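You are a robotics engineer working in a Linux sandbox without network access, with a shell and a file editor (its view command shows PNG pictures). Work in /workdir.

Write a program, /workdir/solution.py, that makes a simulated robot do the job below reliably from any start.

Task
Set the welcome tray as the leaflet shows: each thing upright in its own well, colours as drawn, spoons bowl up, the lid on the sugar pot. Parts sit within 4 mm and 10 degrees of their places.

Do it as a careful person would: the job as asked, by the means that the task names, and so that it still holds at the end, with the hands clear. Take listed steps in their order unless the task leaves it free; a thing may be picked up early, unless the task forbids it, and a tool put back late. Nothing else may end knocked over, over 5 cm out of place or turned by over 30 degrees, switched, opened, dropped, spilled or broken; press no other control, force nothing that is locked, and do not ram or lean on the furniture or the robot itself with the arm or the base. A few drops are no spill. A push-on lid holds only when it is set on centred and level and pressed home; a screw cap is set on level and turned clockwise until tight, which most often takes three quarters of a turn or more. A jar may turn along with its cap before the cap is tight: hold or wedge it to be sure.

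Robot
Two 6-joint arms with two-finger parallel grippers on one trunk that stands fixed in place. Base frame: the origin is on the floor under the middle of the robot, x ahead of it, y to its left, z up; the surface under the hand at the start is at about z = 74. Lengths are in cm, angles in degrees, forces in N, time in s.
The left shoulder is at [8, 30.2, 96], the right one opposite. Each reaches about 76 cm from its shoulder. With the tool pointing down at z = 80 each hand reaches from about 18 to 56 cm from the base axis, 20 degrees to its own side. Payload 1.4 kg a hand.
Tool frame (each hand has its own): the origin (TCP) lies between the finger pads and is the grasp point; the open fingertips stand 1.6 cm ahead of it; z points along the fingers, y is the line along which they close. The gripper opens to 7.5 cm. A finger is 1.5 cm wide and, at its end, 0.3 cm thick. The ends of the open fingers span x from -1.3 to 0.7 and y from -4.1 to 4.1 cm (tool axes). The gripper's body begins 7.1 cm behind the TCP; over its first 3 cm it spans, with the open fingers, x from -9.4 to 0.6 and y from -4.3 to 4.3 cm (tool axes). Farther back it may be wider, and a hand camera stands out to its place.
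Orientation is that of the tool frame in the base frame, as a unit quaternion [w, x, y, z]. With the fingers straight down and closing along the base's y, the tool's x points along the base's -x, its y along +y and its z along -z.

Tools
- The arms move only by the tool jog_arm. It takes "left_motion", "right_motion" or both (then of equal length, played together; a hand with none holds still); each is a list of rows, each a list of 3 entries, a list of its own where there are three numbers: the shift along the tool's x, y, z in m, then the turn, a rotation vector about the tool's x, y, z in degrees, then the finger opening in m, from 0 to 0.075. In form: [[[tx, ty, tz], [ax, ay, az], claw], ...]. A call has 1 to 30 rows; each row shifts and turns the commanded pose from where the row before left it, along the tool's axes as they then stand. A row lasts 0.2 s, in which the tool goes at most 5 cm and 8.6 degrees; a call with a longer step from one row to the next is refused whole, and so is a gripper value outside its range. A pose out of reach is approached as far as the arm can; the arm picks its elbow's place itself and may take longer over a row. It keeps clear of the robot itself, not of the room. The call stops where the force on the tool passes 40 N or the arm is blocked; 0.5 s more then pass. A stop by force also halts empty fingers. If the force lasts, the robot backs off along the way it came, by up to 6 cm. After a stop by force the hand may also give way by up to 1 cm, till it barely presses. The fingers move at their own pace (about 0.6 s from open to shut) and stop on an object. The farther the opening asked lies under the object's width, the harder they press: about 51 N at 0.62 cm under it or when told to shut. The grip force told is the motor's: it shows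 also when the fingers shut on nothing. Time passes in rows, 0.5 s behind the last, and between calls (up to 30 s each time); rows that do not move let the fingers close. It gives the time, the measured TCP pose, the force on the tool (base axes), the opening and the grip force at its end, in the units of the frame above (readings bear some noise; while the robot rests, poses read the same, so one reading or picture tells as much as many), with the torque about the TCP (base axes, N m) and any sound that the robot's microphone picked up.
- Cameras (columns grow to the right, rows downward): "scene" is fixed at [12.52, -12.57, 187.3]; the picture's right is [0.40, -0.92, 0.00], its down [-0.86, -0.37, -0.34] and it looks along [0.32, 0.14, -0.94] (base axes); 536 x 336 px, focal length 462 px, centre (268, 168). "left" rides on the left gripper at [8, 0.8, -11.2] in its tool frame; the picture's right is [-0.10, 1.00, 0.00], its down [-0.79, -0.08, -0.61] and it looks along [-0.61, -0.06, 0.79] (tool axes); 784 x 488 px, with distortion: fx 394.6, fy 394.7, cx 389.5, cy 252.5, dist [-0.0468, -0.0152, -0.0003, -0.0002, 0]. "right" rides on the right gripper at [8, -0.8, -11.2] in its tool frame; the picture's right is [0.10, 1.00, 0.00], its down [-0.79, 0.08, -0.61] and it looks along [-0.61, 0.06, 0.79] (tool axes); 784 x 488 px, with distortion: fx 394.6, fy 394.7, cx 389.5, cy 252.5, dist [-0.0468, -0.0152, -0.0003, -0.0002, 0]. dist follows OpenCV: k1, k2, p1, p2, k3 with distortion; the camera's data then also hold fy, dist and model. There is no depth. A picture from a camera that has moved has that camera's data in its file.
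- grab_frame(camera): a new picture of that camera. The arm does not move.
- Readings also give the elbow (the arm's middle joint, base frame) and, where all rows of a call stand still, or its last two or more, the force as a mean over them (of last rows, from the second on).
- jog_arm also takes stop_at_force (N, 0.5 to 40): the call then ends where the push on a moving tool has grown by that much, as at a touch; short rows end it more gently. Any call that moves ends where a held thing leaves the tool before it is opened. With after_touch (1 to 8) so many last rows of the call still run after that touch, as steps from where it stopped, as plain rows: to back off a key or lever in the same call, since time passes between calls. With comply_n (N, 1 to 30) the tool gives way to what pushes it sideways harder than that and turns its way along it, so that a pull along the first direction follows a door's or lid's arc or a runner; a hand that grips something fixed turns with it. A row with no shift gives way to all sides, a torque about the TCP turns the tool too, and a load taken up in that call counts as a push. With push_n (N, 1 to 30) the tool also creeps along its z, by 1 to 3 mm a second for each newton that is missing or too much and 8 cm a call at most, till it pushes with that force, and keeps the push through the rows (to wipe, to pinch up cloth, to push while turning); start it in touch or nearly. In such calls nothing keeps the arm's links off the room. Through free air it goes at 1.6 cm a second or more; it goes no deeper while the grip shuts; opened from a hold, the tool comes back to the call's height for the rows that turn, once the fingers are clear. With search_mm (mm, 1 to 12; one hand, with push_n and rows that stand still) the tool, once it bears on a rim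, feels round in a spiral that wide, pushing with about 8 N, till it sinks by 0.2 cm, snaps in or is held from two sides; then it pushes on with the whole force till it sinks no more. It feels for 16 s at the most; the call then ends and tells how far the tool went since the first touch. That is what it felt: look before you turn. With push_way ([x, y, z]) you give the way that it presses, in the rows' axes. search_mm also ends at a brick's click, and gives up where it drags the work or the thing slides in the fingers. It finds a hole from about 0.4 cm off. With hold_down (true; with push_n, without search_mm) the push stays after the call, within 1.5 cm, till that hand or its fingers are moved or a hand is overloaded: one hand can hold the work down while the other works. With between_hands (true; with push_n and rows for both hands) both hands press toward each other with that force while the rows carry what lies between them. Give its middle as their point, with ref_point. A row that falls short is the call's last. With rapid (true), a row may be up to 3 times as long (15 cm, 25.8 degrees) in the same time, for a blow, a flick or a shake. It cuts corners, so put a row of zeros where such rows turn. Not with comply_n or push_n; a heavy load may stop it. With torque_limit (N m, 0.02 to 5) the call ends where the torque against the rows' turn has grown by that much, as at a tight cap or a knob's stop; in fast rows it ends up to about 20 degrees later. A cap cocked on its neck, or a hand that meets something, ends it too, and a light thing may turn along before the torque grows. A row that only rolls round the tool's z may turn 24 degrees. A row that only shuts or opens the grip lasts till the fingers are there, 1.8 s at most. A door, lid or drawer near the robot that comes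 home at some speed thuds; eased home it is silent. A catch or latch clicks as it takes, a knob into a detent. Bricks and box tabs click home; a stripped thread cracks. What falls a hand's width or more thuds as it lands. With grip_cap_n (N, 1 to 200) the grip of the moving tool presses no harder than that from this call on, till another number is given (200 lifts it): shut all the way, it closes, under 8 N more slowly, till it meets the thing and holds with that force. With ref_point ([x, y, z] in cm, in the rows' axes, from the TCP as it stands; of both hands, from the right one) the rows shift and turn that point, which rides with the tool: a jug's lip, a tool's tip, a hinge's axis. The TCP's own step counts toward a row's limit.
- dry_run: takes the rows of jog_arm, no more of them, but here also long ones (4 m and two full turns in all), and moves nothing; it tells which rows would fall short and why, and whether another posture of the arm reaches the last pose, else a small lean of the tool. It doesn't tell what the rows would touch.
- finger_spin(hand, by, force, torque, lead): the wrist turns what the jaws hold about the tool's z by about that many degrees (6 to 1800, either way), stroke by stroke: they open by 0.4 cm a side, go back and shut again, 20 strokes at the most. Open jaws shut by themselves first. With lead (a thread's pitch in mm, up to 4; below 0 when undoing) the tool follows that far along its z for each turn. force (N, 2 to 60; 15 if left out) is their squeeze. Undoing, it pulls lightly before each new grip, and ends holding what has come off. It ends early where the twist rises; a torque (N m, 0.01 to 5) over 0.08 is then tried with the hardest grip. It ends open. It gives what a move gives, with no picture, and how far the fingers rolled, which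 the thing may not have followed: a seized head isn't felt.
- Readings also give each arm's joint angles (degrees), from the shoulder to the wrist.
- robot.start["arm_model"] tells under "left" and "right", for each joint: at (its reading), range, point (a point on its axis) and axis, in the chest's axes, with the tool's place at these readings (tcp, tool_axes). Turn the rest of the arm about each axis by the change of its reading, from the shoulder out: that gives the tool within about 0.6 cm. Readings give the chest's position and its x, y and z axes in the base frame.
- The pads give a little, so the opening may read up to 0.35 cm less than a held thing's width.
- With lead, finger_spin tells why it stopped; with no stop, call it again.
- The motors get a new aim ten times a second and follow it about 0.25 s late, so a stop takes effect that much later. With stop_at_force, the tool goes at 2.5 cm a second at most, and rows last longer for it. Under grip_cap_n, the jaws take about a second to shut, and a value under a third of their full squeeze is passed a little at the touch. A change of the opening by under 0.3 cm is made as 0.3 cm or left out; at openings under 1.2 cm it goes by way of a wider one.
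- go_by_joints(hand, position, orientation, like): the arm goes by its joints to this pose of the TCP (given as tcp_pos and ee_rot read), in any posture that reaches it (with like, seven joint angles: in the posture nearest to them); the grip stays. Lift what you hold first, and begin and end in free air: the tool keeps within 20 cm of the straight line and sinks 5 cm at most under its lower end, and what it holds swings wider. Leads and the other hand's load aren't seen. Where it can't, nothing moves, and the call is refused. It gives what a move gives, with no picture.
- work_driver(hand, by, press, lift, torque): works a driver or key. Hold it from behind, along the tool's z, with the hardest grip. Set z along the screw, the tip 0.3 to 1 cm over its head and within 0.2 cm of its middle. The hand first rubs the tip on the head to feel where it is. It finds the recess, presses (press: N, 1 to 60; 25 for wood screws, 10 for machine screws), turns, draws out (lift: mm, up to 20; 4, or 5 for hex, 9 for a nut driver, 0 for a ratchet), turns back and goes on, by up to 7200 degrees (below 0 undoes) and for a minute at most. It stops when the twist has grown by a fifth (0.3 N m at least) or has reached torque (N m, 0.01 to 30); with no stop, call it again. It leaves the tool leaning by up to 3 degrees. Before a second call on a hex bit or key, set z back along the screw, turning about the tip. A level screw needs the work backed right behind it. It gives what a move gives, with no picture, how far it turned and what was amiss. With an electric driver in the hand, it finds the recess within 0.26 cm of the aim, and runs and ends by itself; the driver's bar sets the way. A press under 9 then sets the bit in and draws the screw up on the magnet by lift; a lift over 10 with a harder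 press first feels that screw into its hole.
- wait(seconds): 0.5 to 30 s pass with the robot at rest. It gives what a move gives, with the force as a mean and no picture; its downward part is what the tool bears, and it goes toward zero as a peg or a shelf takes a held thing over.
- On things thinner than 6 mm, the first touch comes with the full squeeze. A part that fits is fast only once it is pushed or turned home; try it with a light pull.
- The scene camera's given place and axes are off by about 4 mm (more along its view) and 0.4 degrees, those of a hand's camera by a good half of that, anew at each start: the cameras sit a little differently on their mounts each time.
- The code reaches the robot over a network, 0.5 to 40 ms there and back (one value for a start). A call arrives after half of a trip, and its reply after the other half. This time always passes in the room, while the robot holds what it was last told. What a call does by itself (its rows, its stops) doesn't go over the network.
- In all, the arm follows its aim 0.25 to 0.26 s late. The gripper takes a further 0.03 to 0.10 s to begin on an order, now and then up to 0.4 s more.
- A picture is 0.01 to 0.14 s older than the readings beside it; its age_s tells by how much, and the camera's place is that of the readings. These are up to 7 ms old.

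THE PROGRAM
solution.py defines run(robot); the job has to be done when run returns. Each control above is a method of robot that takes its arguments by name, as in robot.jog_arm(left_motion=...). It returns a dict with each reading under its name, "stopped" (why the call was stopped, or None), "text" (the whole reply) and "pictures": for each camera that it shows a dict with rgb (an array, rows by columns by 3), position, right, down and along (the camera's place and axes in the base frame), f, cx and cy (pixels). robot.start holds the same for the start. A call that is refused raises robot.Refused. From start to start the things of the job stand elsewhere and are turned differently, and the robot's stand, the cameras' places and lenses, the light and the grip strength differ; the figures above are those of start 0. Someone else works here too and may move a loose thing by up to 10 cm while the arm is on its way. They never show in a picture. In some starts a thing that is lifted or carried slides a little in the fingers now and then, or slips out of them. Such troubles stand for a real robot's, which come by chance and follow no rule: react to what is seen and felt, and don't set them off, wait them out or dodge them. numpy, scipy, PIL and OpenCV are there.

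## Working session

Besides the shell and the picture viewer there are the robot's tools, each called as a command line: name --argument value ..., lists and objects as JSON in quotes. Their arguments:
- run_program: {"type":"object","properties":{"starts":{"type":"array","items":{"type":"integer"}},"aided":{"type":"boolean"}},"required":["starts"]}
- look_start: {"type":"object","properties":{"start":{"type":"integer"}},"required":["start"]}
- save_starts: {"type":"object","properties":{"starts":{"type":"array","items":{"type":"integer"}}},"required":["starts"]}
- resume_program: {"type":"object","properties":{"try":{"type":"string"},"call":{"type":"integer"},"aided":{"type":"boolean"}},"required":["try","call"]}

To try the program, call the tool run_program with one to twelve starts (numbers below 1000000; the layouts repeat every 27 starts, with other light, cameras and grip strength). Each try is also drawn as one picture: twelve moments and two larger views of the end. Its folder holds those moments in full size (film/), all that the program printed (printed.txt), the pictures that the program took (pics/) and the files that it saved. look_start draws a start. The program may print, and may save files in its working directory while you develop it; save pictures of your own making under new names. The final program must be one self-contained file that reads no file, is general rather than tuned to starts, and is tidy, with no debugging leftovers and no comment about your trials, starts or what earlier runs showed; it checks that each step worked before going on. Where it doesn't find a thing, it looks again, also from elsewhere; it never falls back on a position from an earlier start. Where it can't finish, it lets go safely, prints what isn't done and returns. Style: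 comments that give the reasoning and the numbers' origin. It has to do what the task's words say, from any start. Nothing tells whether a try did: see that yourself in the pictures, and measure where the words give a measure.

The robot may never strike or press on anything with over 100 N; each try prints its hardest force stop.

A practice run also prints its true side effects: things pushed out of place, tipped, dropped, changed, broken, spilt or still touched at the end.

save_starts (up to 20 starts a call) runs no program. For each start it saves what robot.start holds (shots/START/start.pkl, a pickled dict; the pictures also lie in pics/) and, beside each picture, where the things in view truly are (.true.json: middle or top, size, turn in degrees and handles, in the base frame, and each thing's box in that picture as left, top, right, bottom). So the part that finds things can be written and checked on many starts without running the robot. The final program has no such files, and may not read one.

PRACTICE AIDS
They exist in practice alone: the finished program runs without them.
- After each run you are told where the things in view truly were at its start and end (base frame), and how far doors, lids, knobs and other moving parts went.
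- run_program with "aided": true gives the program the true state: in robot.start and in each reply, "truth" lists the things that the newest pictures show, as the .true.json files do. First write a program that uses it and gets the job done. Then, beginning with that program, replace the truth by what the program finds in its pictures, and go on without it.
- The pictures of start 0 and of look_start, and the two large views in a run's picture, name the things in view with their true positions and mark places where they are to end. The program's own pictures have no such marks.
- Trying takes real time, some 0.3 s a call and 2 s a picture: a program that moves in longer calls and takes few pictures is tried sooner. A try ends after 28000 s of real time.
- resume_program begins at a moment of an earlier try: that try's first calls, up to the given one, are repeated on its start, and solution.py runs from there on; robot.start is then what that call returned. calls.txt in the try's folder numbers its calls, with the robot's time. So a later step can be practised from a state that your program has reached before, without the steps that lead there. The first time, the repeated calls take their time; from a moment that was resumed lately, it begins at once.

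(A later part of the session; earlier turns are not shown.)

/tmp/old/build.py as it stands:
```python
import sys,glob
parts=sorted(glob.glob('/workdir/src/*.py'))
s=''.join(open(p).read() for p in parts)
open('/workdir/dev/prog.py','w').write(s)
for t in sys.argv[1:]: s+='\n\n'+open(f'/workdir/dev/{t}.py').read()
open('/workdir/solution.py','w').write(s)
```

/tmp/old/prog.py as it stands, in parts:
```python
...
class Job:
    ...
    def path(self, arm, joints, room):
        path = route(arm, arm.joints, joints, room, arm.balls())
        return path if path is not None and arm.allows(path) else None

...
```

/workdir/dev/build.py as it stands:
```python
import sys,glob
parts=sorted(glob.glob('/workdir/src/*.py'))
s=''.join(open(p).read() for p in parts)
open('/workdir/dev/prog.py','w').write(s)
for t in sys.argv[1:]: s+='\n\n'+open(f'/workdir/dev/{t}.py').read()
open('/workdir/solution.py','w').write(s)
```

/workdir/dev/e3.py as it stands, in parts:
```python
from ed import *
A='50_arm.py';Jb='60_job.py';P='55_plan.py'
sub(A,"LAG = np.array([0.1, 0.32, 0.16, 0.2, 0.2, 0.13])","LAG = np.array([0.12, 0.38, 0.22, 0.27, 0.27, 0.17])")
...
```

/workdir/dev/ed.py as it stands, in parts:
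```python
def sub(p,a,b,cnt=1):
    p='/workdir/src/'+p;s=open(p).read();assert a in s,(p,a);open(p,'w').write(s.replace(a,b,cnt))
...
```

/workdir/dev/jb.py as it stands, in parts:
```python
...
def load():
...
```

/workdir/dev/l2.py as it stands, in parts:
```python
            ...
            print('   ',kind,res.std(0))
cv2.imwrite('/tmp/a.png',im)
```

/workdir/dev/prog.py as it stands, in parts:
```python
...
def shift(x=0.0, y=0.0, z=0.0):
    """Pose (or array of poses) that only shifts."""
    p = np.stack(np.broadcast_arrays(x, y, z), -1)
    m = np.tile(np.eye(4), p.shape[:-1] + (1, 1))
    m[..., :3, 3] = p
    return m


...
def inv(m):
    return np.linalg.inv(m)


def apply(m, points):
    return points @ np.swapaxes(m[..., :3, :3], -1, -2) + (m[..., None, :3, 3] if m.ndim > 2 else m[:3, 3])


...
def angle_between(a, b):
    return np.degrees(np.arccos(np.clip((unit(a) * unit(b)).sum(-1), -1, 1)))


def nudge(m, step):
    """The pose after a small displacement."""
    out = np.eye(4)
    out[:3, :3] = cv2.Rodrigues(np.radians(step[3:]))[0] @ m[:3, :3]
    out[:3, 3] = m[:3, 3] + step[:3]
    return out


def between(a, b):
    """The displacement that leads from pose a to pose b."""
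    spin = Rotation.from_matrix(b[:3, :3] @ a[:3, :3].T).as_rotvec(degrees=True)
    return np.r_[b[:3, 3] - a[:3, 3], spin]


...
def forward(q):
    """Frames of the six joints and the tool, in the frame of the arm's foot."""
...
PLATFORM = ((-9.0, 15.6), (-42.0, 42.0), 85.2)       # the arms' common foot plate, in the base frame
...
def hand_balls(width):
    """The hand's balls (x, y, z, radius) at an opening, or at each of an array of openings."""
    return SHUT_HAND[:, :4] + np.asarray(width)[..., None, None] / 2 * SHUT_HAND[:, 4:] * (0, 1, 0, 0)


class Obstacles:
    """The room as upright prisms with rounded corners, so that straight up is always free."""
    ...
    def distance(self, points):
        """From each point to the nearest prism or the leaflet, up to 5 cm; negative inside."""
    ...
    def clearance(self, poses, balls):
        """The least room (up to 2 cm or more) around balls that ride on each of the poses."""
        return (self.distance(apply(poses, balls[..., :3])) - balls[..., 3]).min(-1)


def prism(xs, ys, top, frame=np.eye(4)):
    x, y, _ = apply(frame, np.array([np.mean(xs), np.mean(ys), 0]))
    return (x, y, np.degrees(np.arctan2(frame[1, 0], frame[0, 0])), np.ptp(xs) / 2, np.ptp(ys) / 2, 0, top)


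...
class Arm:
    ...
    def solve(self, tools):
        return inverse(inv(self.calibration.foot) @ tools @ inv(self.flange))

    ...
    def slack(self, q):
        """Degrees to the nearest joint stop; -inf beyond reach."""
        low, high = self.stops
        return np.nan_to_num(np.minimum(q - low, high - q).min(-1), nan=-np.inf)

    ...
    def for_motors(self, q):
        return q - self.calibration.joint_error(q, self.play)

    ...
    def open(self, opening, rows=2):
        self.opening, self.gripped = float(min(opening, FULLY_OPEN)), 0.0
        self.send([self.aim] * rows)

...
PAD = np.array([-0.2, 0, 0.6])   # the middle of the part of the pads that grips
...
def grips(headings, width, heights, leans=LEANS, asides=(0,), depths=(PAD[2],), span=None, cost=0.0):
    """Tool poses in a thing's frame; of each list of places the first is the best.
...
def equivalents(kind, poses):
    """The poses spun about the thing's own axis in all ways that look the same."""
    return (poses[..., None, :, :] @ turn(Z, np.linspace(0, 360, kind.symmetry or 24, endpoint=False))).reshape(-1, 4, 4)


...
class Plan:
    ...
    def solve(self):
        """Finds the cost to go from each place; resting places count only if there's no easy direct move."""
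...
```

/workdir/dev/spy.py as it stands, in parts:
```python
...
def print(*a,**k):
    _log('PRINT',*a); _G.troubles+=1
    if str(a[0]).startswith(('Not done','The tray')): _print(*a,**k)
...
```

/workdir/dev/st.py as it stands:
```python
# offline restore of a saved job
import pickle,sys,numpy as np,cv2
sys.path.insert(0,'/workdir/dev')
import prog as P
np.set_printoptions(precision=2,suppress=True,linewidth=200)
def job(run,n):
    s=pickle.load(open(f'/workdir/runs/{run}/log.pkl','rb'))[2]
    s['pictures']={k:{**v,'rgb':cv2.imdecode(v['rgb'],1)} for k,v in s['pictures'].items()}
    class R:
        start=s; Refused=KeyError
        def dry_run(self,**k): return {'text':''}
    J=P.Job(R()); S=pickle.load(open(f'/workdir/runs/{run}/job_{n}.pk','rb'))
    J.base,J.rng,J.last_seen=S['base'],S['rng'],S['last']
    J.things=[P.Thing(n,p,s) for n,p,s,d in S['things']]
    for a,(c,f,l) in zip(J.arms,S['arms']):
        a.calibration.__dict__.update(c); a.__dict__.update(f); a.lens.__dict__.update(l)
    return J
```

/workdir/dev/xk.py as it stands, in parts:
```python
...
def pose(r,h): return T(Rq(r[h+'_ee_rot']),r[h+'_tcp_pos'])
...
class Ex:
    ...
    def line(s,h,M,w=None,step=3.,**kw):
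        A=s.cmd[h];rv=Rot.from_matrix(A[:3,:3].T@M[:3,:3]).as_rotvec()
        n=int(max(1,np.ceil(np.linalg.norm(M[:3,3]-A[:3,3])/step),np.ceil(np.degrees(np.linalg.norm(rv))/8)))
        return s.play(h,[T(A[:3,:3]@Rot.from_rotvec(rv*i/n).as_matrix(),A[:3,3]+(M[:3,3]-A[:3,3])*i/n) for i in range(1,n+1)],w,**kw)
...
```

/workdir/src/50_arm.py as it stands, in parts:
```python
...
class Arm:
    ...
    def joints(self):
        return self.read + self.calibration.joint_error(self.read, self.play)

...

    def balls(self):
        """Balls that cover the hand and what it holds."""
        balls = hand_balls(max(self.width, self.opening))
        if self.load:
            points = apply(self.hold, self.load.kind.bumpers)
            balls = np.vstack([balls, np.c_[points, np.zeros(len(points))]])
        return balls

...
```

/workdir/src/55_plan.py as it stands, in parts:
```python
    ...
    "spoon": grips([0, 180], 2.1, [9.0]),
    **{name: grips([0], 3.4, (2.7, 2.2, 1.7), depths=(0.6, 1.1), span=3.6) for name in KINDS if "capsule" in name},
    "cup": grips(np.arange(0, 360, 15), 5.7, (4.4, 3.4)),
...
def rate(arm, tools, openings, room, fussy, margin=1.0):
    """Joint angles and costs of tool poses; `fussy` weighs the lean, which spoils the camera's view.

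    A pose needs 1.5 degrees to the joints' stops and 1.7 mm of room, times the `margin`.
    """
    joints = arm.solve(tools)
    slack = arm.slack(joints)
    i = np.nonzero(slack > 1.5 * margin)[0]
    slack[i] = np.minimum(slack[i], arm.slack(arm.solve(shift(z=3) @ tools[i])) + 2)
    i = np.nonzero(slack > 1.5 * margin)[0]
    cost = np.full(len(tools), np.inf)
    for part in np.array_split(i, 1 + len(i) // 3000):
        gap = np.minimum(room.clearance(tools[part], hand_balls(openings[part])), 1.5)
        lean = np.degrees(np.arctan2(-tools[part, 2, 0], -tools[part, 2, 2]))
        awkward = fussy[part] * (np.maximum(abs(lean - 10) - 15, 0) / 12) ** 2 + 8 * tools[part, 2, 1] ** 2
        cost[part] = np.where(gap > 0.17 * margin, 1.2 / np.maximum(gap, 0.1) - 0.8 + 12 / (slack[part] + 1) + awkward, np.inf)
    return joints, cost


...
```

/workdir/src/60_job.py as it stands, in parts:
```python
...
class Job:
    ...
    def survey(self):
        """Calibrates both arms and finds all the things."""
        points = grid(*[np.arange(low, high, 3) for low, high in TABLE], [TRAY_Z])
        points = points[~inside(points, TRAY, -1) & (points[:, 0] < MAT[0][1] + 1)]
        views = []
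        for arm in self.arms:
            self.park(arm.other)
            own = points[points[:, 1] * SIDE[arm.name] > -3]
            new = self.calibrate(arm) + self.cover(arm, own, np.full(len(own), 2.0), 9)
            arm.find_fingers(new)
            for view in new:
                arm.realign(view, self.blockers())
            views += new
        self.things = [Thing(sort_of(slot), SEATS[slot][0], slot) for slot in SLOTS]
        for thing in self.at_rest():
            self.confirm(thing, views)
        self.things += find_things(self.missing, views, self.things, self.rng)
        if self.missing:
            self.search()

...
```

```bash
cd /workdir/dev; cat > sc.py <<'E'
import numpy as np,cv2
def scatter(x,y,bad,title,W=640,H=480):
    im=np.full((H,W,3),255,np.uint8);x0,x1,y0,y1=x.min(),x.max(),y.min(),y.max()
    px=lambda a,b:(int(40+(a-x0)/(x1-x0)*(W-50)),int(H-30-(b-y0)/(y1-y0)*(H-55)))
    st=lambda r:1 if r<16 else 2 if r<32 else 5
    for a in np.arange(np.ceil(x0),x1,st(x1-x0)): cv2.line(im,px(a,y0),px(a,y1),(225,)*3);cv2.putText(im,f'{a:.0f}',(px(a,y0)[0]-8,H-10),0,.4,(0,0,0))
    for b in np.arange(np.ceil(y0),y1,st(y1-y0)): cv2.line(im,px(x0,b),px(x1,b),(225,)*3);cv2.putText(im,f'{b:.0f}',(5,px(x0,b)[1]+4),0,.4,(0,0,0))
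    for a,b,c in zip(x,y,bad): cv2.circle(im,px(a,b),2,(0,0,255) if c else (0,150,0),-1)
    cv2.putText(im,title,(50,15),0,.5,(0,0,0));return im
E
cat > /tmp/t.py <<'E'
import pickle,re,sys
sys.path.insert(0,'/workdir/dev')
from prog import *
from sc import scatter
D=pickle.load(open('/workdir/runs/039_start7/dry.pkl','rb'))
T=np.array([d[0] for d in D]);q=np.array([d[1] for d in D]);t=[d[2] for d in D]
bad=np.array(['short' in x for x in t]);print(bad.mean(),sum(x.startswith('REF') for x in t))
import collections
for x in collections.Counter(re.sub(r'[-\d.]+','#',x)[:90] for x in t).most_common(8): print(x)
cam=apply(T,np.array([8.3,0.8,-12]))
B=hand_balls(4.6);P=apply(T,B[:,:3])
def d(P):
    dx=P[...,0]-15.6;dz=P[...,2]-85.2
    return np.hypot(np.maximum(dx,0),np.maximum(dz,0))+np.minimum(np.maximum(dx,dz),0)
gap=(d(P)-B[:,3]).min(1)
base=(np.hypot(P[...,0]-6,P[...,1]-30)-B[:,3]).min(1)
cv2.imwrite('/tmp/a.png',np.vstack([np.hstack([scatter(cam[:,0],cam[:,2],bad,'cam x z'),scatter(cam[:,1],cam[:,0],bad,'cam y x')]),np.hstack([scatter(gap,base,bad,'gap platform, gap to base axis'),scatter(d(cam),(d(P)-B[:,3])[:,:-8].min(1),bad,'cam platform; rest platform')])]))
E
python /tmp/t.py
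```

```text
0.4666666666666667 0
('every row is in reach', 480)
("left hand would fall short: row # (row #: the arm would meet the robot's body; short by # ", 265)
('left hand would fall short: row #, # (row #: the arm would meet the other arm; short by # ', 147)
('left hand would fall short: row # (row #: the arm would meet the other arm; short by # cm ', 8)Traceback (most recent call last):
  File "/tmp/t.py", line 17, in <module>
    cv2.imwrite('/tmp/a.png',np.vstack([np.hstack([scatter(cam[:,0],cam[:,2],bad,'cam x z'),scatter(cam[:,1],cam[:,0],bad,'cam y x')]),np.hstack([scatter(gap,base,bad,'gap platform, gap to base axis'),scatter(d(cam),(d(P)-B[:,3])[:,:-8].min(1),bad,'cam platform; rest platform')])]))
                                                   ~~~~~~~^^^^^^^^^^^^^^^^^^^^^^^^^^^^^^^^^
  File "/workdir/dev/sc.py", line 8, in scatter
    for a,b,c in zip(x,y,bad): cv2.circle(im,px(a,b),2,(0,0,255) if c else (0,150,0),-1)
                                             ~~^^^^^
  File "/workdir/dev/sc.py", line 4, in <lambda>
    px=lambda a,b:(int(40+(a-x0)/(x1-x0)*(W-50)),int(H-30-(b-y0)/(y1-y0)*(H-55)))
                   ~~~^^^^^^^^^^^^^^^^^^^^^^^^^^
TypeError: only length-1 arrays can be converted to Python scalars
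```

View /tmp/a.png

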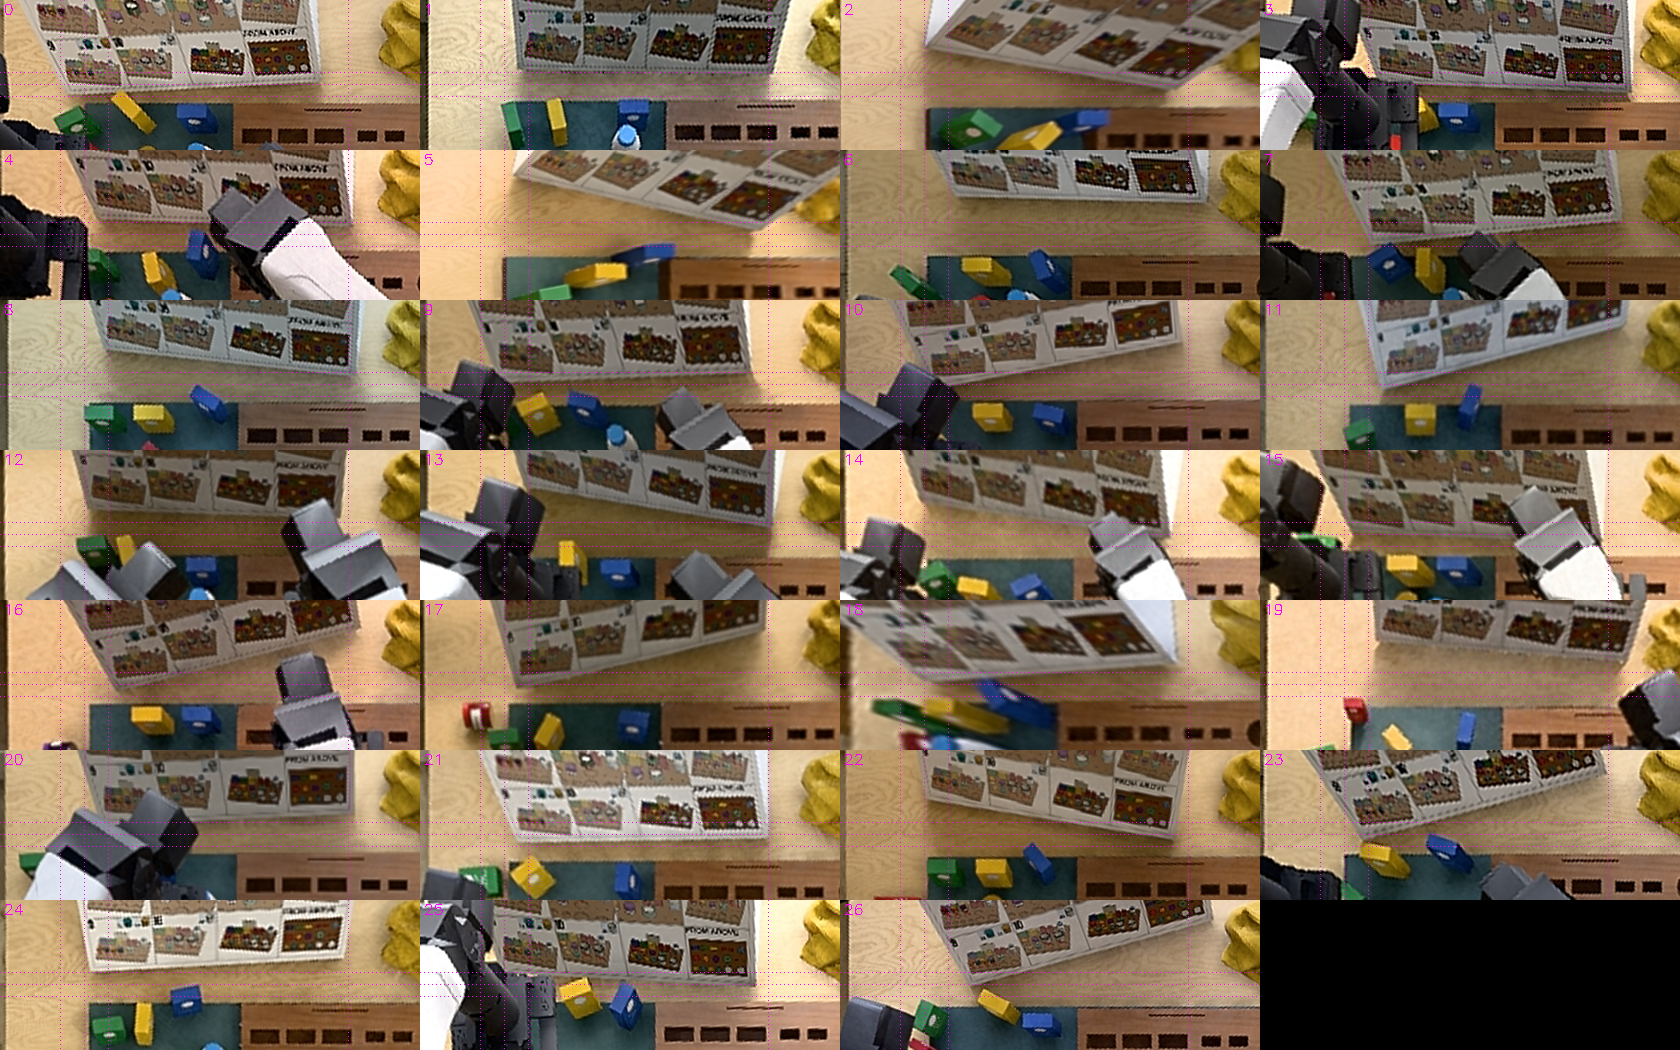

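```bash
cd /workdir/dev; sed -i 's/^cam=apply(T,np.array(\[8.3,0.8,-12\]))/cam=apply(T,np.array([[8.3,0.8,-12]]))[:,0]/; s/^T=np.array/D=[d for d in D if "other arm" not in d[2]];T=np.array/' /tmp/t.py; python /tmp/t.py
```

```text
0.35570469798657717 0
('every row is in reach', 480)
("left hand would fall short: row # (row #: the arm would meet the robot's body; short by # ", 265)
```

View /tmp/a.png

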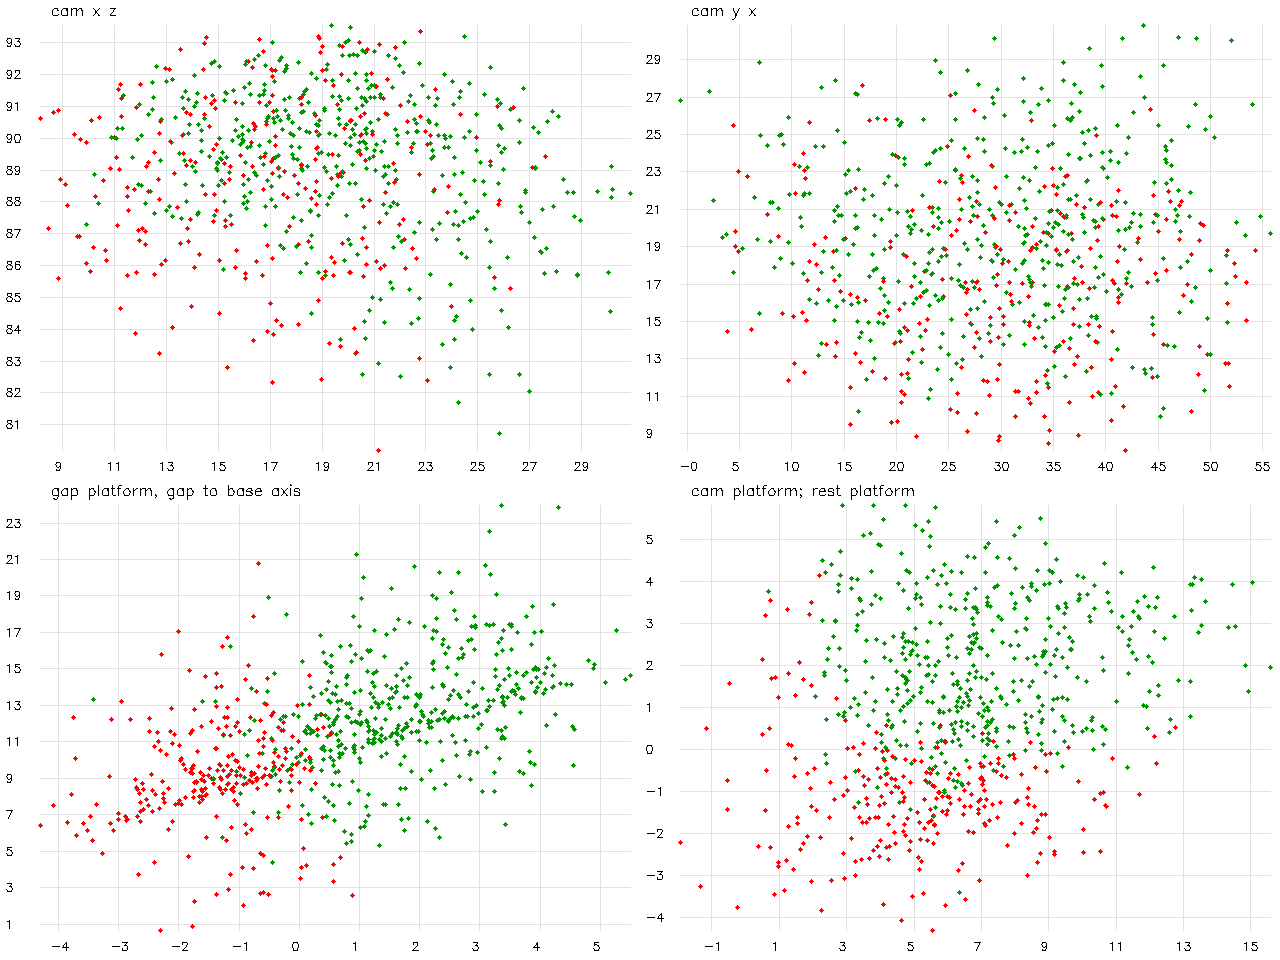

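```bash
cd /workdir/dev; python build.py; cat > /tmp/t.py <<'E'
import sys
sys.path.insert(0,'/workdir/dev')
from prog import *
import st
J=st.job('038_start7',759)
th=[t for t in J.things if t.name=='teal capsule' and not t.seat][0]
a=J.arms[1];print(a.calibration.state[:6], apply(inv(J.base),th.centre),th.pose[:3,2], apply(inv(a.calibration.foot),th.centre)+(6,30,96))
plate=Obstacles([prism(*PLATFORM[:2],PLATFORM[2])])
def mgap(a,q,op):
    T=a.foot_in_base@forward(a.for_motors(q))[6]
    B=hand_balls(op);P=apply(T,B[...,:3]);dx=P[...,0]-15.6;dz=P[...,2]-85.2
    d=np.hypot(np.maximum(dx,0),np.maximum(dz,0))+np.minimum(np.maximum(dx,dz),0)-B[...,3]
    return d.min(-1),d.argmin(-1)
room=J.room(th)
G=grips([0],3.4,(2.7,2.2,1.7),leans=np.arange(-175,181,5),depths=(0.6,1.1),span=3.6)
poses=equivalents(th.kind,th.pose)
tools=(poses[:,None]@G['tool'][None]).reshape(-1,4,4);gi=np.tile(np.arange(len(G)),len(poses))
ok=(tools[:,2,2]<-.2)&(abs(tools[:,2,1])<.6);tools,gi=tools[ok],gi[ok]
q=a.solve(tools);sl=a.slack(q);ok=sl>1;tools,gi,q,sl=tools[ok],gi[ok],q[ok],sl[ok]
op=np.full(len(q),4.6)
gap=room.clearance(tools,hand_balls(op));mg,mi=mgap(a,q,op)
B=hand_balls(4.6)
for k in np.argsort(-np.minimum(gap,mg-.3))[:25]:
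    d=room.distance(apply(tools[k],B[:,:3]))-B[:,3]
    print(q[k].round(),f'sl {sl[k]:.0f} gap {gap[k]:.2f}',B[d.argmin(),:3],f'mg {mg[k]:.2f}',B[mi[k],:3],'z',tools[k][:3,2],'lean',angle_between(-G['tool'][gi[k]][:3,2],Z).round(),apply(G['tool'][gi[k]],PAD))
E
python /tmp/t.py
```

```text
[ 0.65 -0.27  0.25 -0.36 -1.29 -1.09] [19.81 27.16 75.65] [-0.98 -0.17  0.1 ] [18.71 27.18 75.92]
[ -4.  15.  59.  27.  -3. -14.] sl 25 gap 1.13 [-0.4  2.6  1.6] mg 1.47 [0.7 2.6 1.6] z [-0.19 -0.03 -0.98] lean 95.0 [0.5  0.   1.66]
[ -3.  21.  54.  31.  -4. -13.] sl 30 gap 1.13 [-0.4  2.6  1.6] mg 1.42 [0.7 2.6 1.6] z [-0.27 -0.05 -0.96] lean 100.0 [0.49 0.   1.61]
[ -5.  10.  63.  23.  -2. -15.] sl 21 gap 1.08 [  8.3   0.8 -12. ] mg 1.53 [0.7 2.6 1.6] z [-0.1  -0.02 -0.99] lean 90.0 [0.5 0.  1.7]
[ -3.  26.  50.  36.  -5. -12.] sl 34 gap 1.13 [-0.4  2.6  1.6] mg 1.38 [0.7 2.6 1.6] z [-0.35 -0.06 -0.93] lean 105.0 [0.48 0.   1.57]
[ -2.  31.  45.  40.  -5. -11.] sl 39 gap 1.13 [-0.4  2.6  1.6] mg 1.35 [0.7 2.6 1.6] z [-0.43 -0.08 -0.9 ] lean 110.0 [0.47 0.   1.53]
[ -1.  36.  41.  45.  -6. -10.] sl 40 gap 0.85 [-9.6  4.7 -5. ] mg 1.33 [0.7 2.6 1.6] z [-0.51 -0.09 -0.86] lean 115.0 [0.45 0.   1.49]
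[ -6.   9.  64.  23.  -2. -16.] sl 20 gap 1.13 [  8.3   0.8 -12. ] mg 1.04 [0.7 2.6 1.6] z [-0.1  -0.02 -0.99] lean 90.0 [0.5 0.  2.2]
[ -2.  31.  46.  39.  -6. -11.] sl 38 gap 0.68 [-0.4  2.6  1.6] mg 1.13 [0.7 2.6 1.6] z [-0.43 -0.08 -0.9 ] lean 110.0 [0.  0.  1.7]
[ -5.  15.  60.  27.  -3. -14.] sl 24 gap 1.19 [-0.4  2.6  1.6] mg 0.98 [0.7 2.6 1.6] z [-0.19 -0.03 -0.98] lean 95.0 [0.5  0.   2.16]
[ -3.  27.  50.  34.  -5. -12.] sl 34 gap 0.66 [-0.4  2.6  1.6] mg 1.20 [0.7 2.6 1.6] z [-0.35 -0.06 -0.93] lean 105.0 [0.  0.  1.7]
[ -3.  22.  55.  30.  -4. -13.] sl 29 gap 0.65 [-0.4  2.6  1.6] mg 1.28 [0.7 2.6 1.6] z [-0.27 -0.05 -0.96] lean 100.0 [0.  0.  1.7]
[ -4.  17.  59.  26.  -3. -14.] sl 25 gap 0.64 [-0.4  2.6  1.6] mg 1.37 [0.7 2.6 1.6] z [-0.19 -0.03 -0.98] lean 95.0 [0.  0.  1.7]
[ -6.  11.  64.  21.  -2. -16.] sl 20 gap 0.63 [  8.3   0.8 -12. ] mg 0.98 [0.7 2.6 1.6] z [-0.1  -0.02 -0.99] lean 90.0 [0.  0.  2.2]
[ -4.  20.  55.  31.  -4. -13.] sl 29 gap 1.18 [-0.4  2.6  1.6] mg 0.93 [0.7 2.6 1.6] z [-0.27 -0.05 -0.96] lean 100.0 [0.49 0.   2.11]
[ -3.  25.  51.  35.  -5. -12.] sl 33 gap 1.18 [-0.4  2.6  1.6] mg 0.89 [0.7 2.6 1.6] z [-0.35 -0.06 -0.93] lean 105.0 [0.48 0.   2.07]
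[ -5.  12.  63.  21.  -2. -15.] sl 21 gap 0.58 [  8.3   0.8 -12. ] mg 1.47 [0.7 2.6 1.6] z [-0.1  -0.02 -0.99] lean 90.0 [0.  0.  1.7]
[ -5.  16.  60.  25.  -3. -15.] sl 24 gap 0.70 [-0.4  2.6  1.6] mg 0.88 [0.7 2.6 1.6] z [-0.19 -0.03 -0.98] lean 95.0 [0.  0.  2.2]
[ -2.  30.  47.  40.  -6. -11.] sl 37 gap 1.18 [-0.4  2.6  1.6] mg 0.86 [0.7 2.6 1.6] z [-0.43 -0.08 -0.9 ] lean 110.0 [0.47 0.   2.03]
[-16.  20.  55.  33.   8. -28.] sl 29 gap 0.54 [-0.4 -2.6  1.6] mg 1.14 [0.7 2.6 1.6] z [-0.23  0.22 -0.95] lean 95.0 [0.5  0.   2.16]
[ -2.  35.  42.  44.  -6. -10.] sl 41 gap 0.90 [-9.6  4.7 -5. ] mg 0.84 [0.7 2.6 1.6] z [-0.51 -0.09 -0.86] lean 115.0 [0.45 0.   1.99]
[-14.  24.  51.  36.   6. -26.] sl 33 gap 0.54 [-0.4 -2.6  1.6] mg 1.09 [0.7 2.6 1.6] z [-0.31  0.2  -0.93] lean 100.0 [0.49 0.   2.11]
[-11.  33.  43.  44.   4. -24.] sl 40 gap 0.54 [-0.4 -2.6  1.6] mg 1.03 [0.7 2.6 1.6] z [-0.47  0.16 -0.87] lean 110.0 [0.47 0.   2.03]
[  8.  15.  62.  25. -15.  -0.] sl 22 gap 0.54 [-0.4  2.6  1.6] mg 0.84 [0.7 2.6 1.6] z [-0.14 -0.29 -0.95] lean 95.0 [0.5  0.   2.16]
[-13.  29.  47.  40.   5. -25.] sl 37 gap 0.53 [-0.4 -2.6  1.6] mg 1.05 [0.7 2.6 1.6] z [-0.39  0.18 -0.9 ] lean 105.0 [0.48 0.   2.07]
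[-16.  21.  54.  33.   8. -27.] sl 30 gap 0.49 [-0.4 -2.6  1.6] mg 1.63 [0.7 2.6 1.6] z [-0.23  0.22 -0.95] lean 95.0 [0.5  0.   1.66]
```

```bash
cd /workdir/dev; cat > /tmp/t.py <<'E'
import pickle,re,sys
sys.path.insert(0,'/workdir/dev')
from prog import *
from sc import scatter
np.set_printoptions(precision=2,suppress=True,linewidth=200)
D=pickle.load(open('/workdir/runs/039_start7/dry.pkl','rb'))
D=[d for d in D if "other arm" not in d[2]];T=np.array([d[0] for d in D]);q=np.array([d[1] for d in D]);t=[d[2] for d in D]
bad=np.array(['short' in x for x in t])
B=hand_balls(4.6)
def d(P,x=15.6,z=85.2,lo=0):
    dx=P[...,0]-x;dz=np.maximum(P[...,2]-z,lo-P[...,2])
    return np.hypot(np.maximum(dx,0),np.maximum(dz,0))+np.minimum(np.maximum(dx,dz),0)
P=apply(T,B[:,:3])
groups={'tips':B[:,2]>-2,'mid':(B[:,2]<=-2)&(B[:,2]>-4),'upper':(B[:,2]<=-4)&(B[:,2]>-7),'rail':B[:,2]==-7.5,'motor':(B[:,2]<-8)&(B[:,0]<0),'rod':B[:,3]==.9,'cam':B[:,0]>8}
G=d(P)-B[:,3]
g={k:G[:,m].min(1) for k,m in groups.items()}
for k in g: print(k,'lowest gaps among allowed',np.sort(g[k][~bad])[:12])
thr={k:np.sort(g[k][~bad])[1] for k in g}
ex=np.any([g[k]<thr[k] for k in g],0)
print('unexplained',(bad&~ex).sum())
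for i in np.nonzero(bad&~ex)[0][:30]: print(T[i,:3,3],q[i].round(),np.array([g[k][i] for k in g]),t[i][72:110])
f=open('/workdir/runs/038_start7/log.pkl','rb');n=-1
while n<765:
    name,kw,r=pickle.load(f)
    if name=='note': continue
    n+=1
    if name=='jog_arm': last=r
    if n>=759 and name=='dry_run':
        w,x,y,z=last['left_ee_rot'];M=shift(*last['left_tcp_pos']);M[:3,:3]=Rotation.from_quat([x,y,z,w]).as_matrix()
        for s,rv,o in kw['left_motion']:
            S=shift(*np.array(s)*100);S[:3,:3]=Rotation.from_rotvec(rv,degrees=True).as_matrix();M=M@S
        Bo=hand_balls(o*100);Gm=d(apply(M,Bo[:,:3]))-Bo[:,3]
        print(n,M[:3,3],o,np.array([Gm[m].min() for m in groups.values()]))
E
python /tmp/t.py
```

```text
tips lowest gaps among allowed [-2.02 -1.6  -1.43 -1.39 -1.27 -1.09 -1.04 -0.98 -0.91 -0.91 -0.87 -0.83]
mid lowest gaps among allowed [-2.55 -0.89 -0.24 -0.2   0.22  0.28  0.36  0.4   0.4   0.43  0.66  0.69]
upper lowest gaps among allowed [-3.41 -1.26 -0.63 -0.46  0.17  0.17  0.31  0.54  0.56  0.57  0.58  0.64]
rail lowest gaps among allowed [-3.15 -0.74 -0.41 -0.21  0.71  0.78  0.83  0.96  1.02  1.05  1.1   1.1 ]
motor lowest gaps among allowed [-0.56  2.01  2.78  3.12  3.51  3.6   3.69  3.84  3.9   3.98  4.05  4.14]
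rod lowest gaps among allowed [0.9  1.07 1.14 1.27 1.3  1.51 1.58 1.69 1.76 1.77 1.9  1.95]
cam lowest gaps among allowed [-1.14 -0.41  0.24  0.28  0.34  0.48  0.48  0.54  0.54  0.56  0.57  0.57]
unexplained 126
[17.92  5.28 77.58] [-36.  35.  40.  28. -34. -81.] [-0.68  0.66  0.93  2.35  6.83  6.59  5.93]  body; short by 1.1 cm and 0.0 degrees
[17.31 20.7  75.93] [-37.  37.  38.  50. -16.  65.] [-1.35 -0.01 -0.32  0.98  4.42  8.    7.67]  body; short by 3.0 cm and 0.0 degrees
[16.89 13.9  77.25] [-34.  18.  55.  19. -22. -14.] [-0.46  0.25  0.46  1.25  5.16  2.81  2.1 ]  body; short by 1.4 cm and 0.0 degrees
[16.53 43.51 77.16] [28. 37. 38. 47. 14. 46.] [-1.28  0.65  1.5   3.11  7.44  4.86  4.29]  body; short by 1.9 cm and 0.0 degrees
[16.83 19.41 75.37] [-29.  32.  45.  42.   1. -73.] [-1.46 -0.31 -0.07  1.24  5.78  1.55 -0.2 ]  body; short by 2.1 cm and 0.0 degrees
[19.01 32.41 75.63] [ -6.  15.  63.  29.  27. -90.] [ 0.43  0.38 -0.14  0.5   3.98  3.75  1.57]  body; short by 1.3 cm and 0.0 degrees
[17.52 21.59 76.85] [ -18.   32.   43.   55.   -1. -110.] [-1.14  0.68  1.17  2.57  5.98  8.21  6.58]  body; short by 2.5 cm and 0.0 degrees
[17.22 24.41 76.51] [ -4.  19.  59.  38.  -2. -96.] [-1.43 -0.51 -0.78  0.15  3.42  6.32  5.1 ]  body; short by 2.7 cm and 0.0 degrees
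[17.12 22.68 76.76] [-29.  32.  43.  42.  -6.   9.] [-1.13  0.17  0.53  1.92  6.49  4.58  4.04]  body; short by 1.6 cm and 0.0 degrees
[17.38 24.09 76.54] [-17.  22.  53.  43.   7. -95.] [-1.33 -0.36 -0.39  0.71  4.74  4.37  2.19]  body; short by 2.4 cm and 0.0 degrees
[17.45 27.47 78.11] [ 20.  40.  42.  53.  -9. -58.] [-1.19  0.53  0.94  2.22  5.5   8.38  8.55]  body; short by 2.9 cm and 0.0 degrees
[18.29 42.79 78.86] [ 4. 41. 43. 49. 30. 69.] [-0.35  1.49  1.98  3.35  6.56  9.34  9.75]  body; short by 1.5 cm and 0.0 degrees
[17.24 37.9  76.2 ] [ 23.  27.  49.  35.  18. -35.] [-1.31 -0.11  0.08  1.43  5.92  3.54  1.81]  body; short by 2.0 cm and 0.0 degrees
[17.53 28.98 77.12] [-11.  14.  60.  32.  -8.  52.] [-1.04 -0.59 -0.85  0.12  4.5   3.71  2.43]  body; short by 2.2 cm and 0.0 degrees
[17.52 24.89 75.39] [-14.  14.  64.  28. -22.  85.] [-1.08 -0.73 -1.2  -0.46  2.59  5.13  3.85]  body; short by 2.9 cm and 0.0 degrees
[16.93 24.33 76.43] [-16.  25.  53.  33. -12.  13.] [-0.89  0.27  0.64  1.85  6.14  3.18  2.64]  body; short by 1.1 cm and 0.0 degrees
[17.6  35.87 77.82] [-11.  37.  47.  48.  14.  64.] [-1.07  0.56  0.92  2.19  5.45  8.12  8.02]  body; short by 2.6 cm and 0.0 degrees
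[19.8  29.98 77.33] [-4. -1. 70. 19. -7. 46.] [1.41 0.78 0.01 0.29 4.6  2.45 1.23]  body; short by 1.3 cm and 0.0 degrees
[17.85 43.64 76.59] [29. 11. 64. 18.  7. 73.] [-0.21 -0.55 -1.03 -0.44  3.68  2.96  2.51]  body; short by 3.0 cm and 0.0 degrees
[17.67 30.54 77.11] [ -5.  24.  52.  39.  15. -41.] [-0.27  0.86  1.18  2.4   6.82  2.91  1.61]  body; short by 0.5 cm and 0.0 degrees
[18.77 41.05 75.06] [ 49.  31.  43.  33.  -3. -20.] [ 0.26  0.   -0.57  0.04  3.5   3.57  2.41]  body; short by 1.4 cm and 0.0 degrees
[17.42  8.68 75.55] [-29.  44.  38.  38. -35. -86.] [-1.28  0.62  1.18  2.76  6.68  7.56  6.21]  body; short by 0.5 cm and 0.0 degrees
[16.11 30.51 76.29] [-15.  12.  67.  22.  16. -21.] [-0.51 -0.15  0.01  0.28  3.15  1.67  1.05]  body; short by 2.5 cm and 0.0 degrees
[20.5  31.67 78.42] [ 25.  -5.  71.  23.  -2. -70.] [ 1.66  0.79 -0.67 -0.57  2.9   6.07  5.21]  body; short by 2.4 cm and 0.0 degrees
[18.24 23.48 76.41] [  7.  30.  53.  41. -13. -90.] [-0.41  0.26 -1.04  0.2   3.61  7.96  8.82]  body; short by 2.4 cm and 0.0 degrees
[18.51 24.8  76.29] [-24.  11.  64.  19.  -1.   8.] [0.81 0.52 0.13 0.6  4.53 2.41 1.7 ]  body; short by 1.1 cm and 0.0 degrees
[21.51 31.34 77.08] [ 32.  13.  63.  24. -10. -67.] [ 2.57  1.73 -0.11  0.08  2.93  6.52  7.25]  body; short by 1.6 cm and 0.0 degrees
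[18.81 37.95 76.62] [-7. 20. 64. 22. 20. 66.] [ 0.24  0.18 -0.34  0.26  3.42  5.33  4.95]  body; short by 1.6 cm and 0.0 degrees
[17.46 25.4  76.28] [-15.  29.  49.  37. -11.  24.] [-0.69  0.63  1.03  2.41  6.94  3.64  2.53]  body; short by 0.5 cm and 0.0 degrees
[18.35 12.49 77.67] [-31.  11.  65.   2. -26. -20.] [1.39 1.37 1.25 1.62 4.98 1.7  0.27]  body; short by 0.8 cm and 0.0 degrees
760 [17.34 27.34 76.93] 0.042 [0.52 0.89 1.   1.34 4.71 3.11 2.81]
761 [17.47 27.1  76.99] 0.042 [0.68 1.21 1.42 1.85 5.08 2.77 2.2 ]
762 [17.2  27.54 76.81] 0.042 [0.38 0.57 0.57 0.8  4.03 2.64 2.2 ]
763 [17.54 27.38 76.97] 0.042 [0.37 1.72 2.37 3.42 7.09 4.22 4.19]
764 [17.66 27.14 77.02] 0.042 [0.54 2.04 2.79 3.9  7.52 4.01 3.51]
765 [17.41 27.59 76.87] 0.042 [0.23 1.41 1.95 2.9  6.58 3.52 3.5 ]
```

```bash
cd /workdir/dev; cat > /tmp/t.py <<'E'
import pickle,re,sys
sys.path.insert(0,'/workdir/dev')
from prog import *
np.set_printoptions(precision=2,suppress=True,linewidth=200)
D=pickle.load(open('/workdir/runs/039_start7/dry.pkl','rb'))
D=[d for d in D if "other arm" not in d[2] and d[0][1,3]<38];T=np.array([d[0] for d in D]);q=np.array([d[1] for d in D]);t=[d[2] for d in D]
bad=np.array(['short' in x for x in t])
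B=hand_balls(4.6)
def d(P,x=15.6,z=85.2,lo=0):
    dx=P[...,0]-x;dz=np.maximum(P[...,2]-z,lo-P[...,2])
    return np.hypot(np.maximum(dx,0),np.maximum(dz,0))+np.minimum(np.maximum(dx,dz),0)
P=apply(T,B[:,:3]);res=[]
for x in np.arange(14.6,16.7,.5):
  for z in (84,84.5,85.2,86):
    for lo in (0,74,76,77,78,79,80,81,82,83):
        g=(d(P,x,z,lo)-B[:,3]).min(1)
        for m in np.arange(-1,2.1,.2): res.append((((g<m)!=bad).sum(),x,z,lo,round(m,1)))
res.sort();print(len(bad));print(*res[:12],sep='\n')
f=open('/workdir/runs/038_start7/log.pkl','rb');n=-1
while n<765:
    name,kw,r=pickle.load(f)
    if name=='note': continue
    n+=1
    if name=='jog_arm': last=r
    if n>=759 and name=='dry_run':
        w,x,y,z=last['left_ee_rot'];M=shift(*last['left_tcp_pos']);M[:3,:3]=Rotation.from_quat([x,y,z,w]).as_matrix();o=[]
        for k,(s,rv,op) in enumerate(kw['left_motion']):
            S=shift(*np.array(s)*100);S[:3,:3]=Rotation.from_rotvec(rv,degrees=True).as_matrix();M=M@S
            if k>=13:o.append(f'{k+1}:({M[0,3]:.1f},{M[2,3]:.1f})')
        print(n,*o)
E
python /tmp/t.py
```

```text
579
(np.int64(16), np.float64(14.6), 84, 80, np.float64(1.6))
(np.int64(17), np.float64(15.6), 85.2, 79, np.float64(0.4))
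(np.int64(18), np.float64(14.6), 84.5, 79, np.float64(1.2))
(np.int64(18), np.float64(15.1), 84.5, 79, np.float64(0.8))
(np.int64(18), np.float64(15.1), 84.5, 80, np.float64(1.2))
(np.int64(19), np.float64(15.1), 84, 80, np.float64(1.2))
(np.int64(19), np.float64(15.6), 84.5, 80, np.float64(0.8))
(np.int64(20), np.float64(15.1), 84.5, 79, np.float64(1.0))
(np.int64(20), np.float64(16.1), 85.2, 79, np.float64(-0.0))
(np.int64(21), np.float64(14.6), 84, 79, np.float64(1.4))
(np.int64(21), np.float64(14.6), 84, 80, np.float64(1.8))
(np.int64(21), np.float64(15.6), 84.5, 79, np.float64(0.4))
760 14:(22.8,82.3) 15:(21.0,82.5) 16:(19.1,82.7) 17:(17.4,82.7) 18:(17.6,80.2) 19:(17.5,78.3) 20:(17.4,77.3) 21:(17.3,76.9) 22:(17.3,76.9)
761 14:(23.6,83.6) 15:(22.1,83.9) 16:(20.7,84.2) 17:(19.1,84.6) 18:(17.5,85.0) 19:(17.5,82.7) 20:(17.7,80.3) 21:(17.6,78.4) 22:(17.5,77.4) 23:(17.5,77.0) 24:(17.5,77.0)
762 14:(23.4,82.2) 15:(21.3,82.3) 16:(19.2,82.6) 17:(17.2,82.7) 18:(17.5,80.2) 19:(17.4,78.2) 20:(17.3,77.2) 21:(17.2,76.8) 22:(17.2,76.8)
763 14:(23.9,83.9) 15:(22.2,84.4) 16:(20.5,85.0) 17:(18.7,85.6) 18:(17.6,85.1) 19:(17.6,82.7) 20:(17.7,80.3) 21:(17.7,78.4) 22:(17.6,77.3) 23:(17.5,77.0) 24:(17.5,77.0)
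764 14:(24.1,83.9) 15:(22.7,84.5) 16:(21.2,85.1) 17:(19.7,85.8) 18:(18.2,86.6) 19:(17.7,85.2) 20:(17.7,82.8) 21:(17.8,80.4) 22:(17.8,78.4) 23:(17.7,77.4) 24:(17.7,77.0) 25:(17.7,77.0)
765 14:(24.2,84.3) 15:(22.3,84.8) 16:(20.3,85.4) 17:(18.3,86.2) 18:(17.4,85.2) 19:(17.4,82.7) 20:(17.6,80.3) 21:(17.6,78.3) 22:(17.5,77.2) 23:(17.4,76.9) 24:(17.4,76.9)
```

```bash
cd /workdir/dev; cat ed.py; cat pl.py; cat > /tmp/e1.py <<'E'
from ed import *
sub('50_arm.py','''    def balls(self):
        """Balls that cover the hand and what it holds."""''','''    def off_platform(self, q, balls):
        """The room between the hand and the foot plate as the controller sees it, which goes by the readings."""
        points = apply(self.foot_in_base @ forward(self.for_motors(q))[6], balls[..., :3])
        return ((abs(points) - (PLATFORM[0][1], PLATFORM[1][1], PLATFORM[2])).max(-1) - balls[..., 3]).min(-1)

    def balls(self):
        """Balls that cover the hand and what it holds."""''')
sub('55_plan.py','''        gap = np.minimum(room.clearance(tools[part], hand_balls(openings[part])), 1.5)
''','''        balls = hand_balls(openings[part])
        # The controller keeps about 0.7 cm from the foot plate.
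        gap = np.minimum(room.clearance(tools[part], balls), arm.off_platform(joints[part], balls) - 0.7).clip(max=1.5)
''')
sub('55_plan.py','grips([0], 3.4, (2.7, 2.2, 1.7), depths','grips([0], 3.4, (2.7, 2.2, 1.7, 1.2), depths')
sub('60_job.py','''            views += new
        self.things =''','''            views += new
        right, left = (arm.calibration.foot @ inv(arm.foot_in_base) for arm in self.arms)
        self.base = nudge(right, between(right, left) / 2)
        self.things =''')
E
PYTHONPATH=.:$PYTHONPATH python /tmp/e1.py; python build.py
```

```text
def sub(p,a,b,cnt=1):
    p='/workdir/src/'+p;s=open(p).read();assert a in s,(p,a);open(p,'w').write(s.replace(a,b,cnt))
def span(p,a,b,new):
    p='/workdir/src/'+p;s=open(p).read();i=s.index(a);j=s.index(b,i) if b else len(s);open(p,'w').write(s[:i]+new+s[j:])
# offline planning test on found layouts
from tr import *
import time,json,glob
np.set_printoptions(precision=1,suppress=True,linewidth=200)
class Fake:
    Refused=Exception
    def __init__(s,st): s.start=st
def job_for(s):
    D=data(s);J=Job(Fake(D['start']));J.locate_tray()
    for n,p,*_ in pickle.load(open(f'/workdir/data/f{s}.pkl','rb')): J.things.append(Thing(n,p))
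    J.things+=[Thing(sort_of(k),SEATS[k][0],k) for k in SLOTS]
    return J
def lean(T): return np.degrees(np.arctan2(-T[2,0],-T[2,2]))
def play(J,steps=STEPS,quiet=14):
    out=[]
    for step in steps:
        txt='';worst=0
        for _ in range(6):
            if step=='lid' and not J.placed('pot'): break
            p=next((p for p in J.plans(step,[]) if np.isfinite(p.cost)),None)
            if p is None:
                th=[t for t in J.things if t.name==sort_of(step) and t.seat not in STEPS];worst=99
                if not th: txt+='none';break
                p=Plan(th[0],[SEATS[step][0]],step,J.arms,J.room(th[0]),[])
                txt+=f'IMPOSSIBLE(start {(p.place[p.table["pose"]]==0).sum()} goal {(p.place[p.table["pose"]]==1).sum()})';th[0].pose=SEATS[step][0];th[0].seat=step;break
            a,b=p.first_move();g=p.grips[a['grip']]['tool'];th=p.thing;worst=max(worst,p.cost)
            txt+=('' if p.seats[1] else f'({th.name})')+f"{'RL'[a['arm']]}{lean(p.poses[a['pose']]@g):.0f}>{lean(p.poses[b['pose']]@g):.0f}[{p.cost:.0f}] "
            th.pose=p.poses[b['pose']];th.seat=p.seats.get(p.place[b['pose']])
            if th.seat==step: break
        if worst>quiet: out.append(f'{step}: {txt}')
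    return '| '.join(out)
if __name__=='__main__':
  for s in map(int,sys.argv[1:]):
    J=job_for(s);t0=time.time();o=play(J,quiet=24)
    print(s,J.base[:2,3],f'{time.time()-t0:.0f}s',o,flush=True)
```

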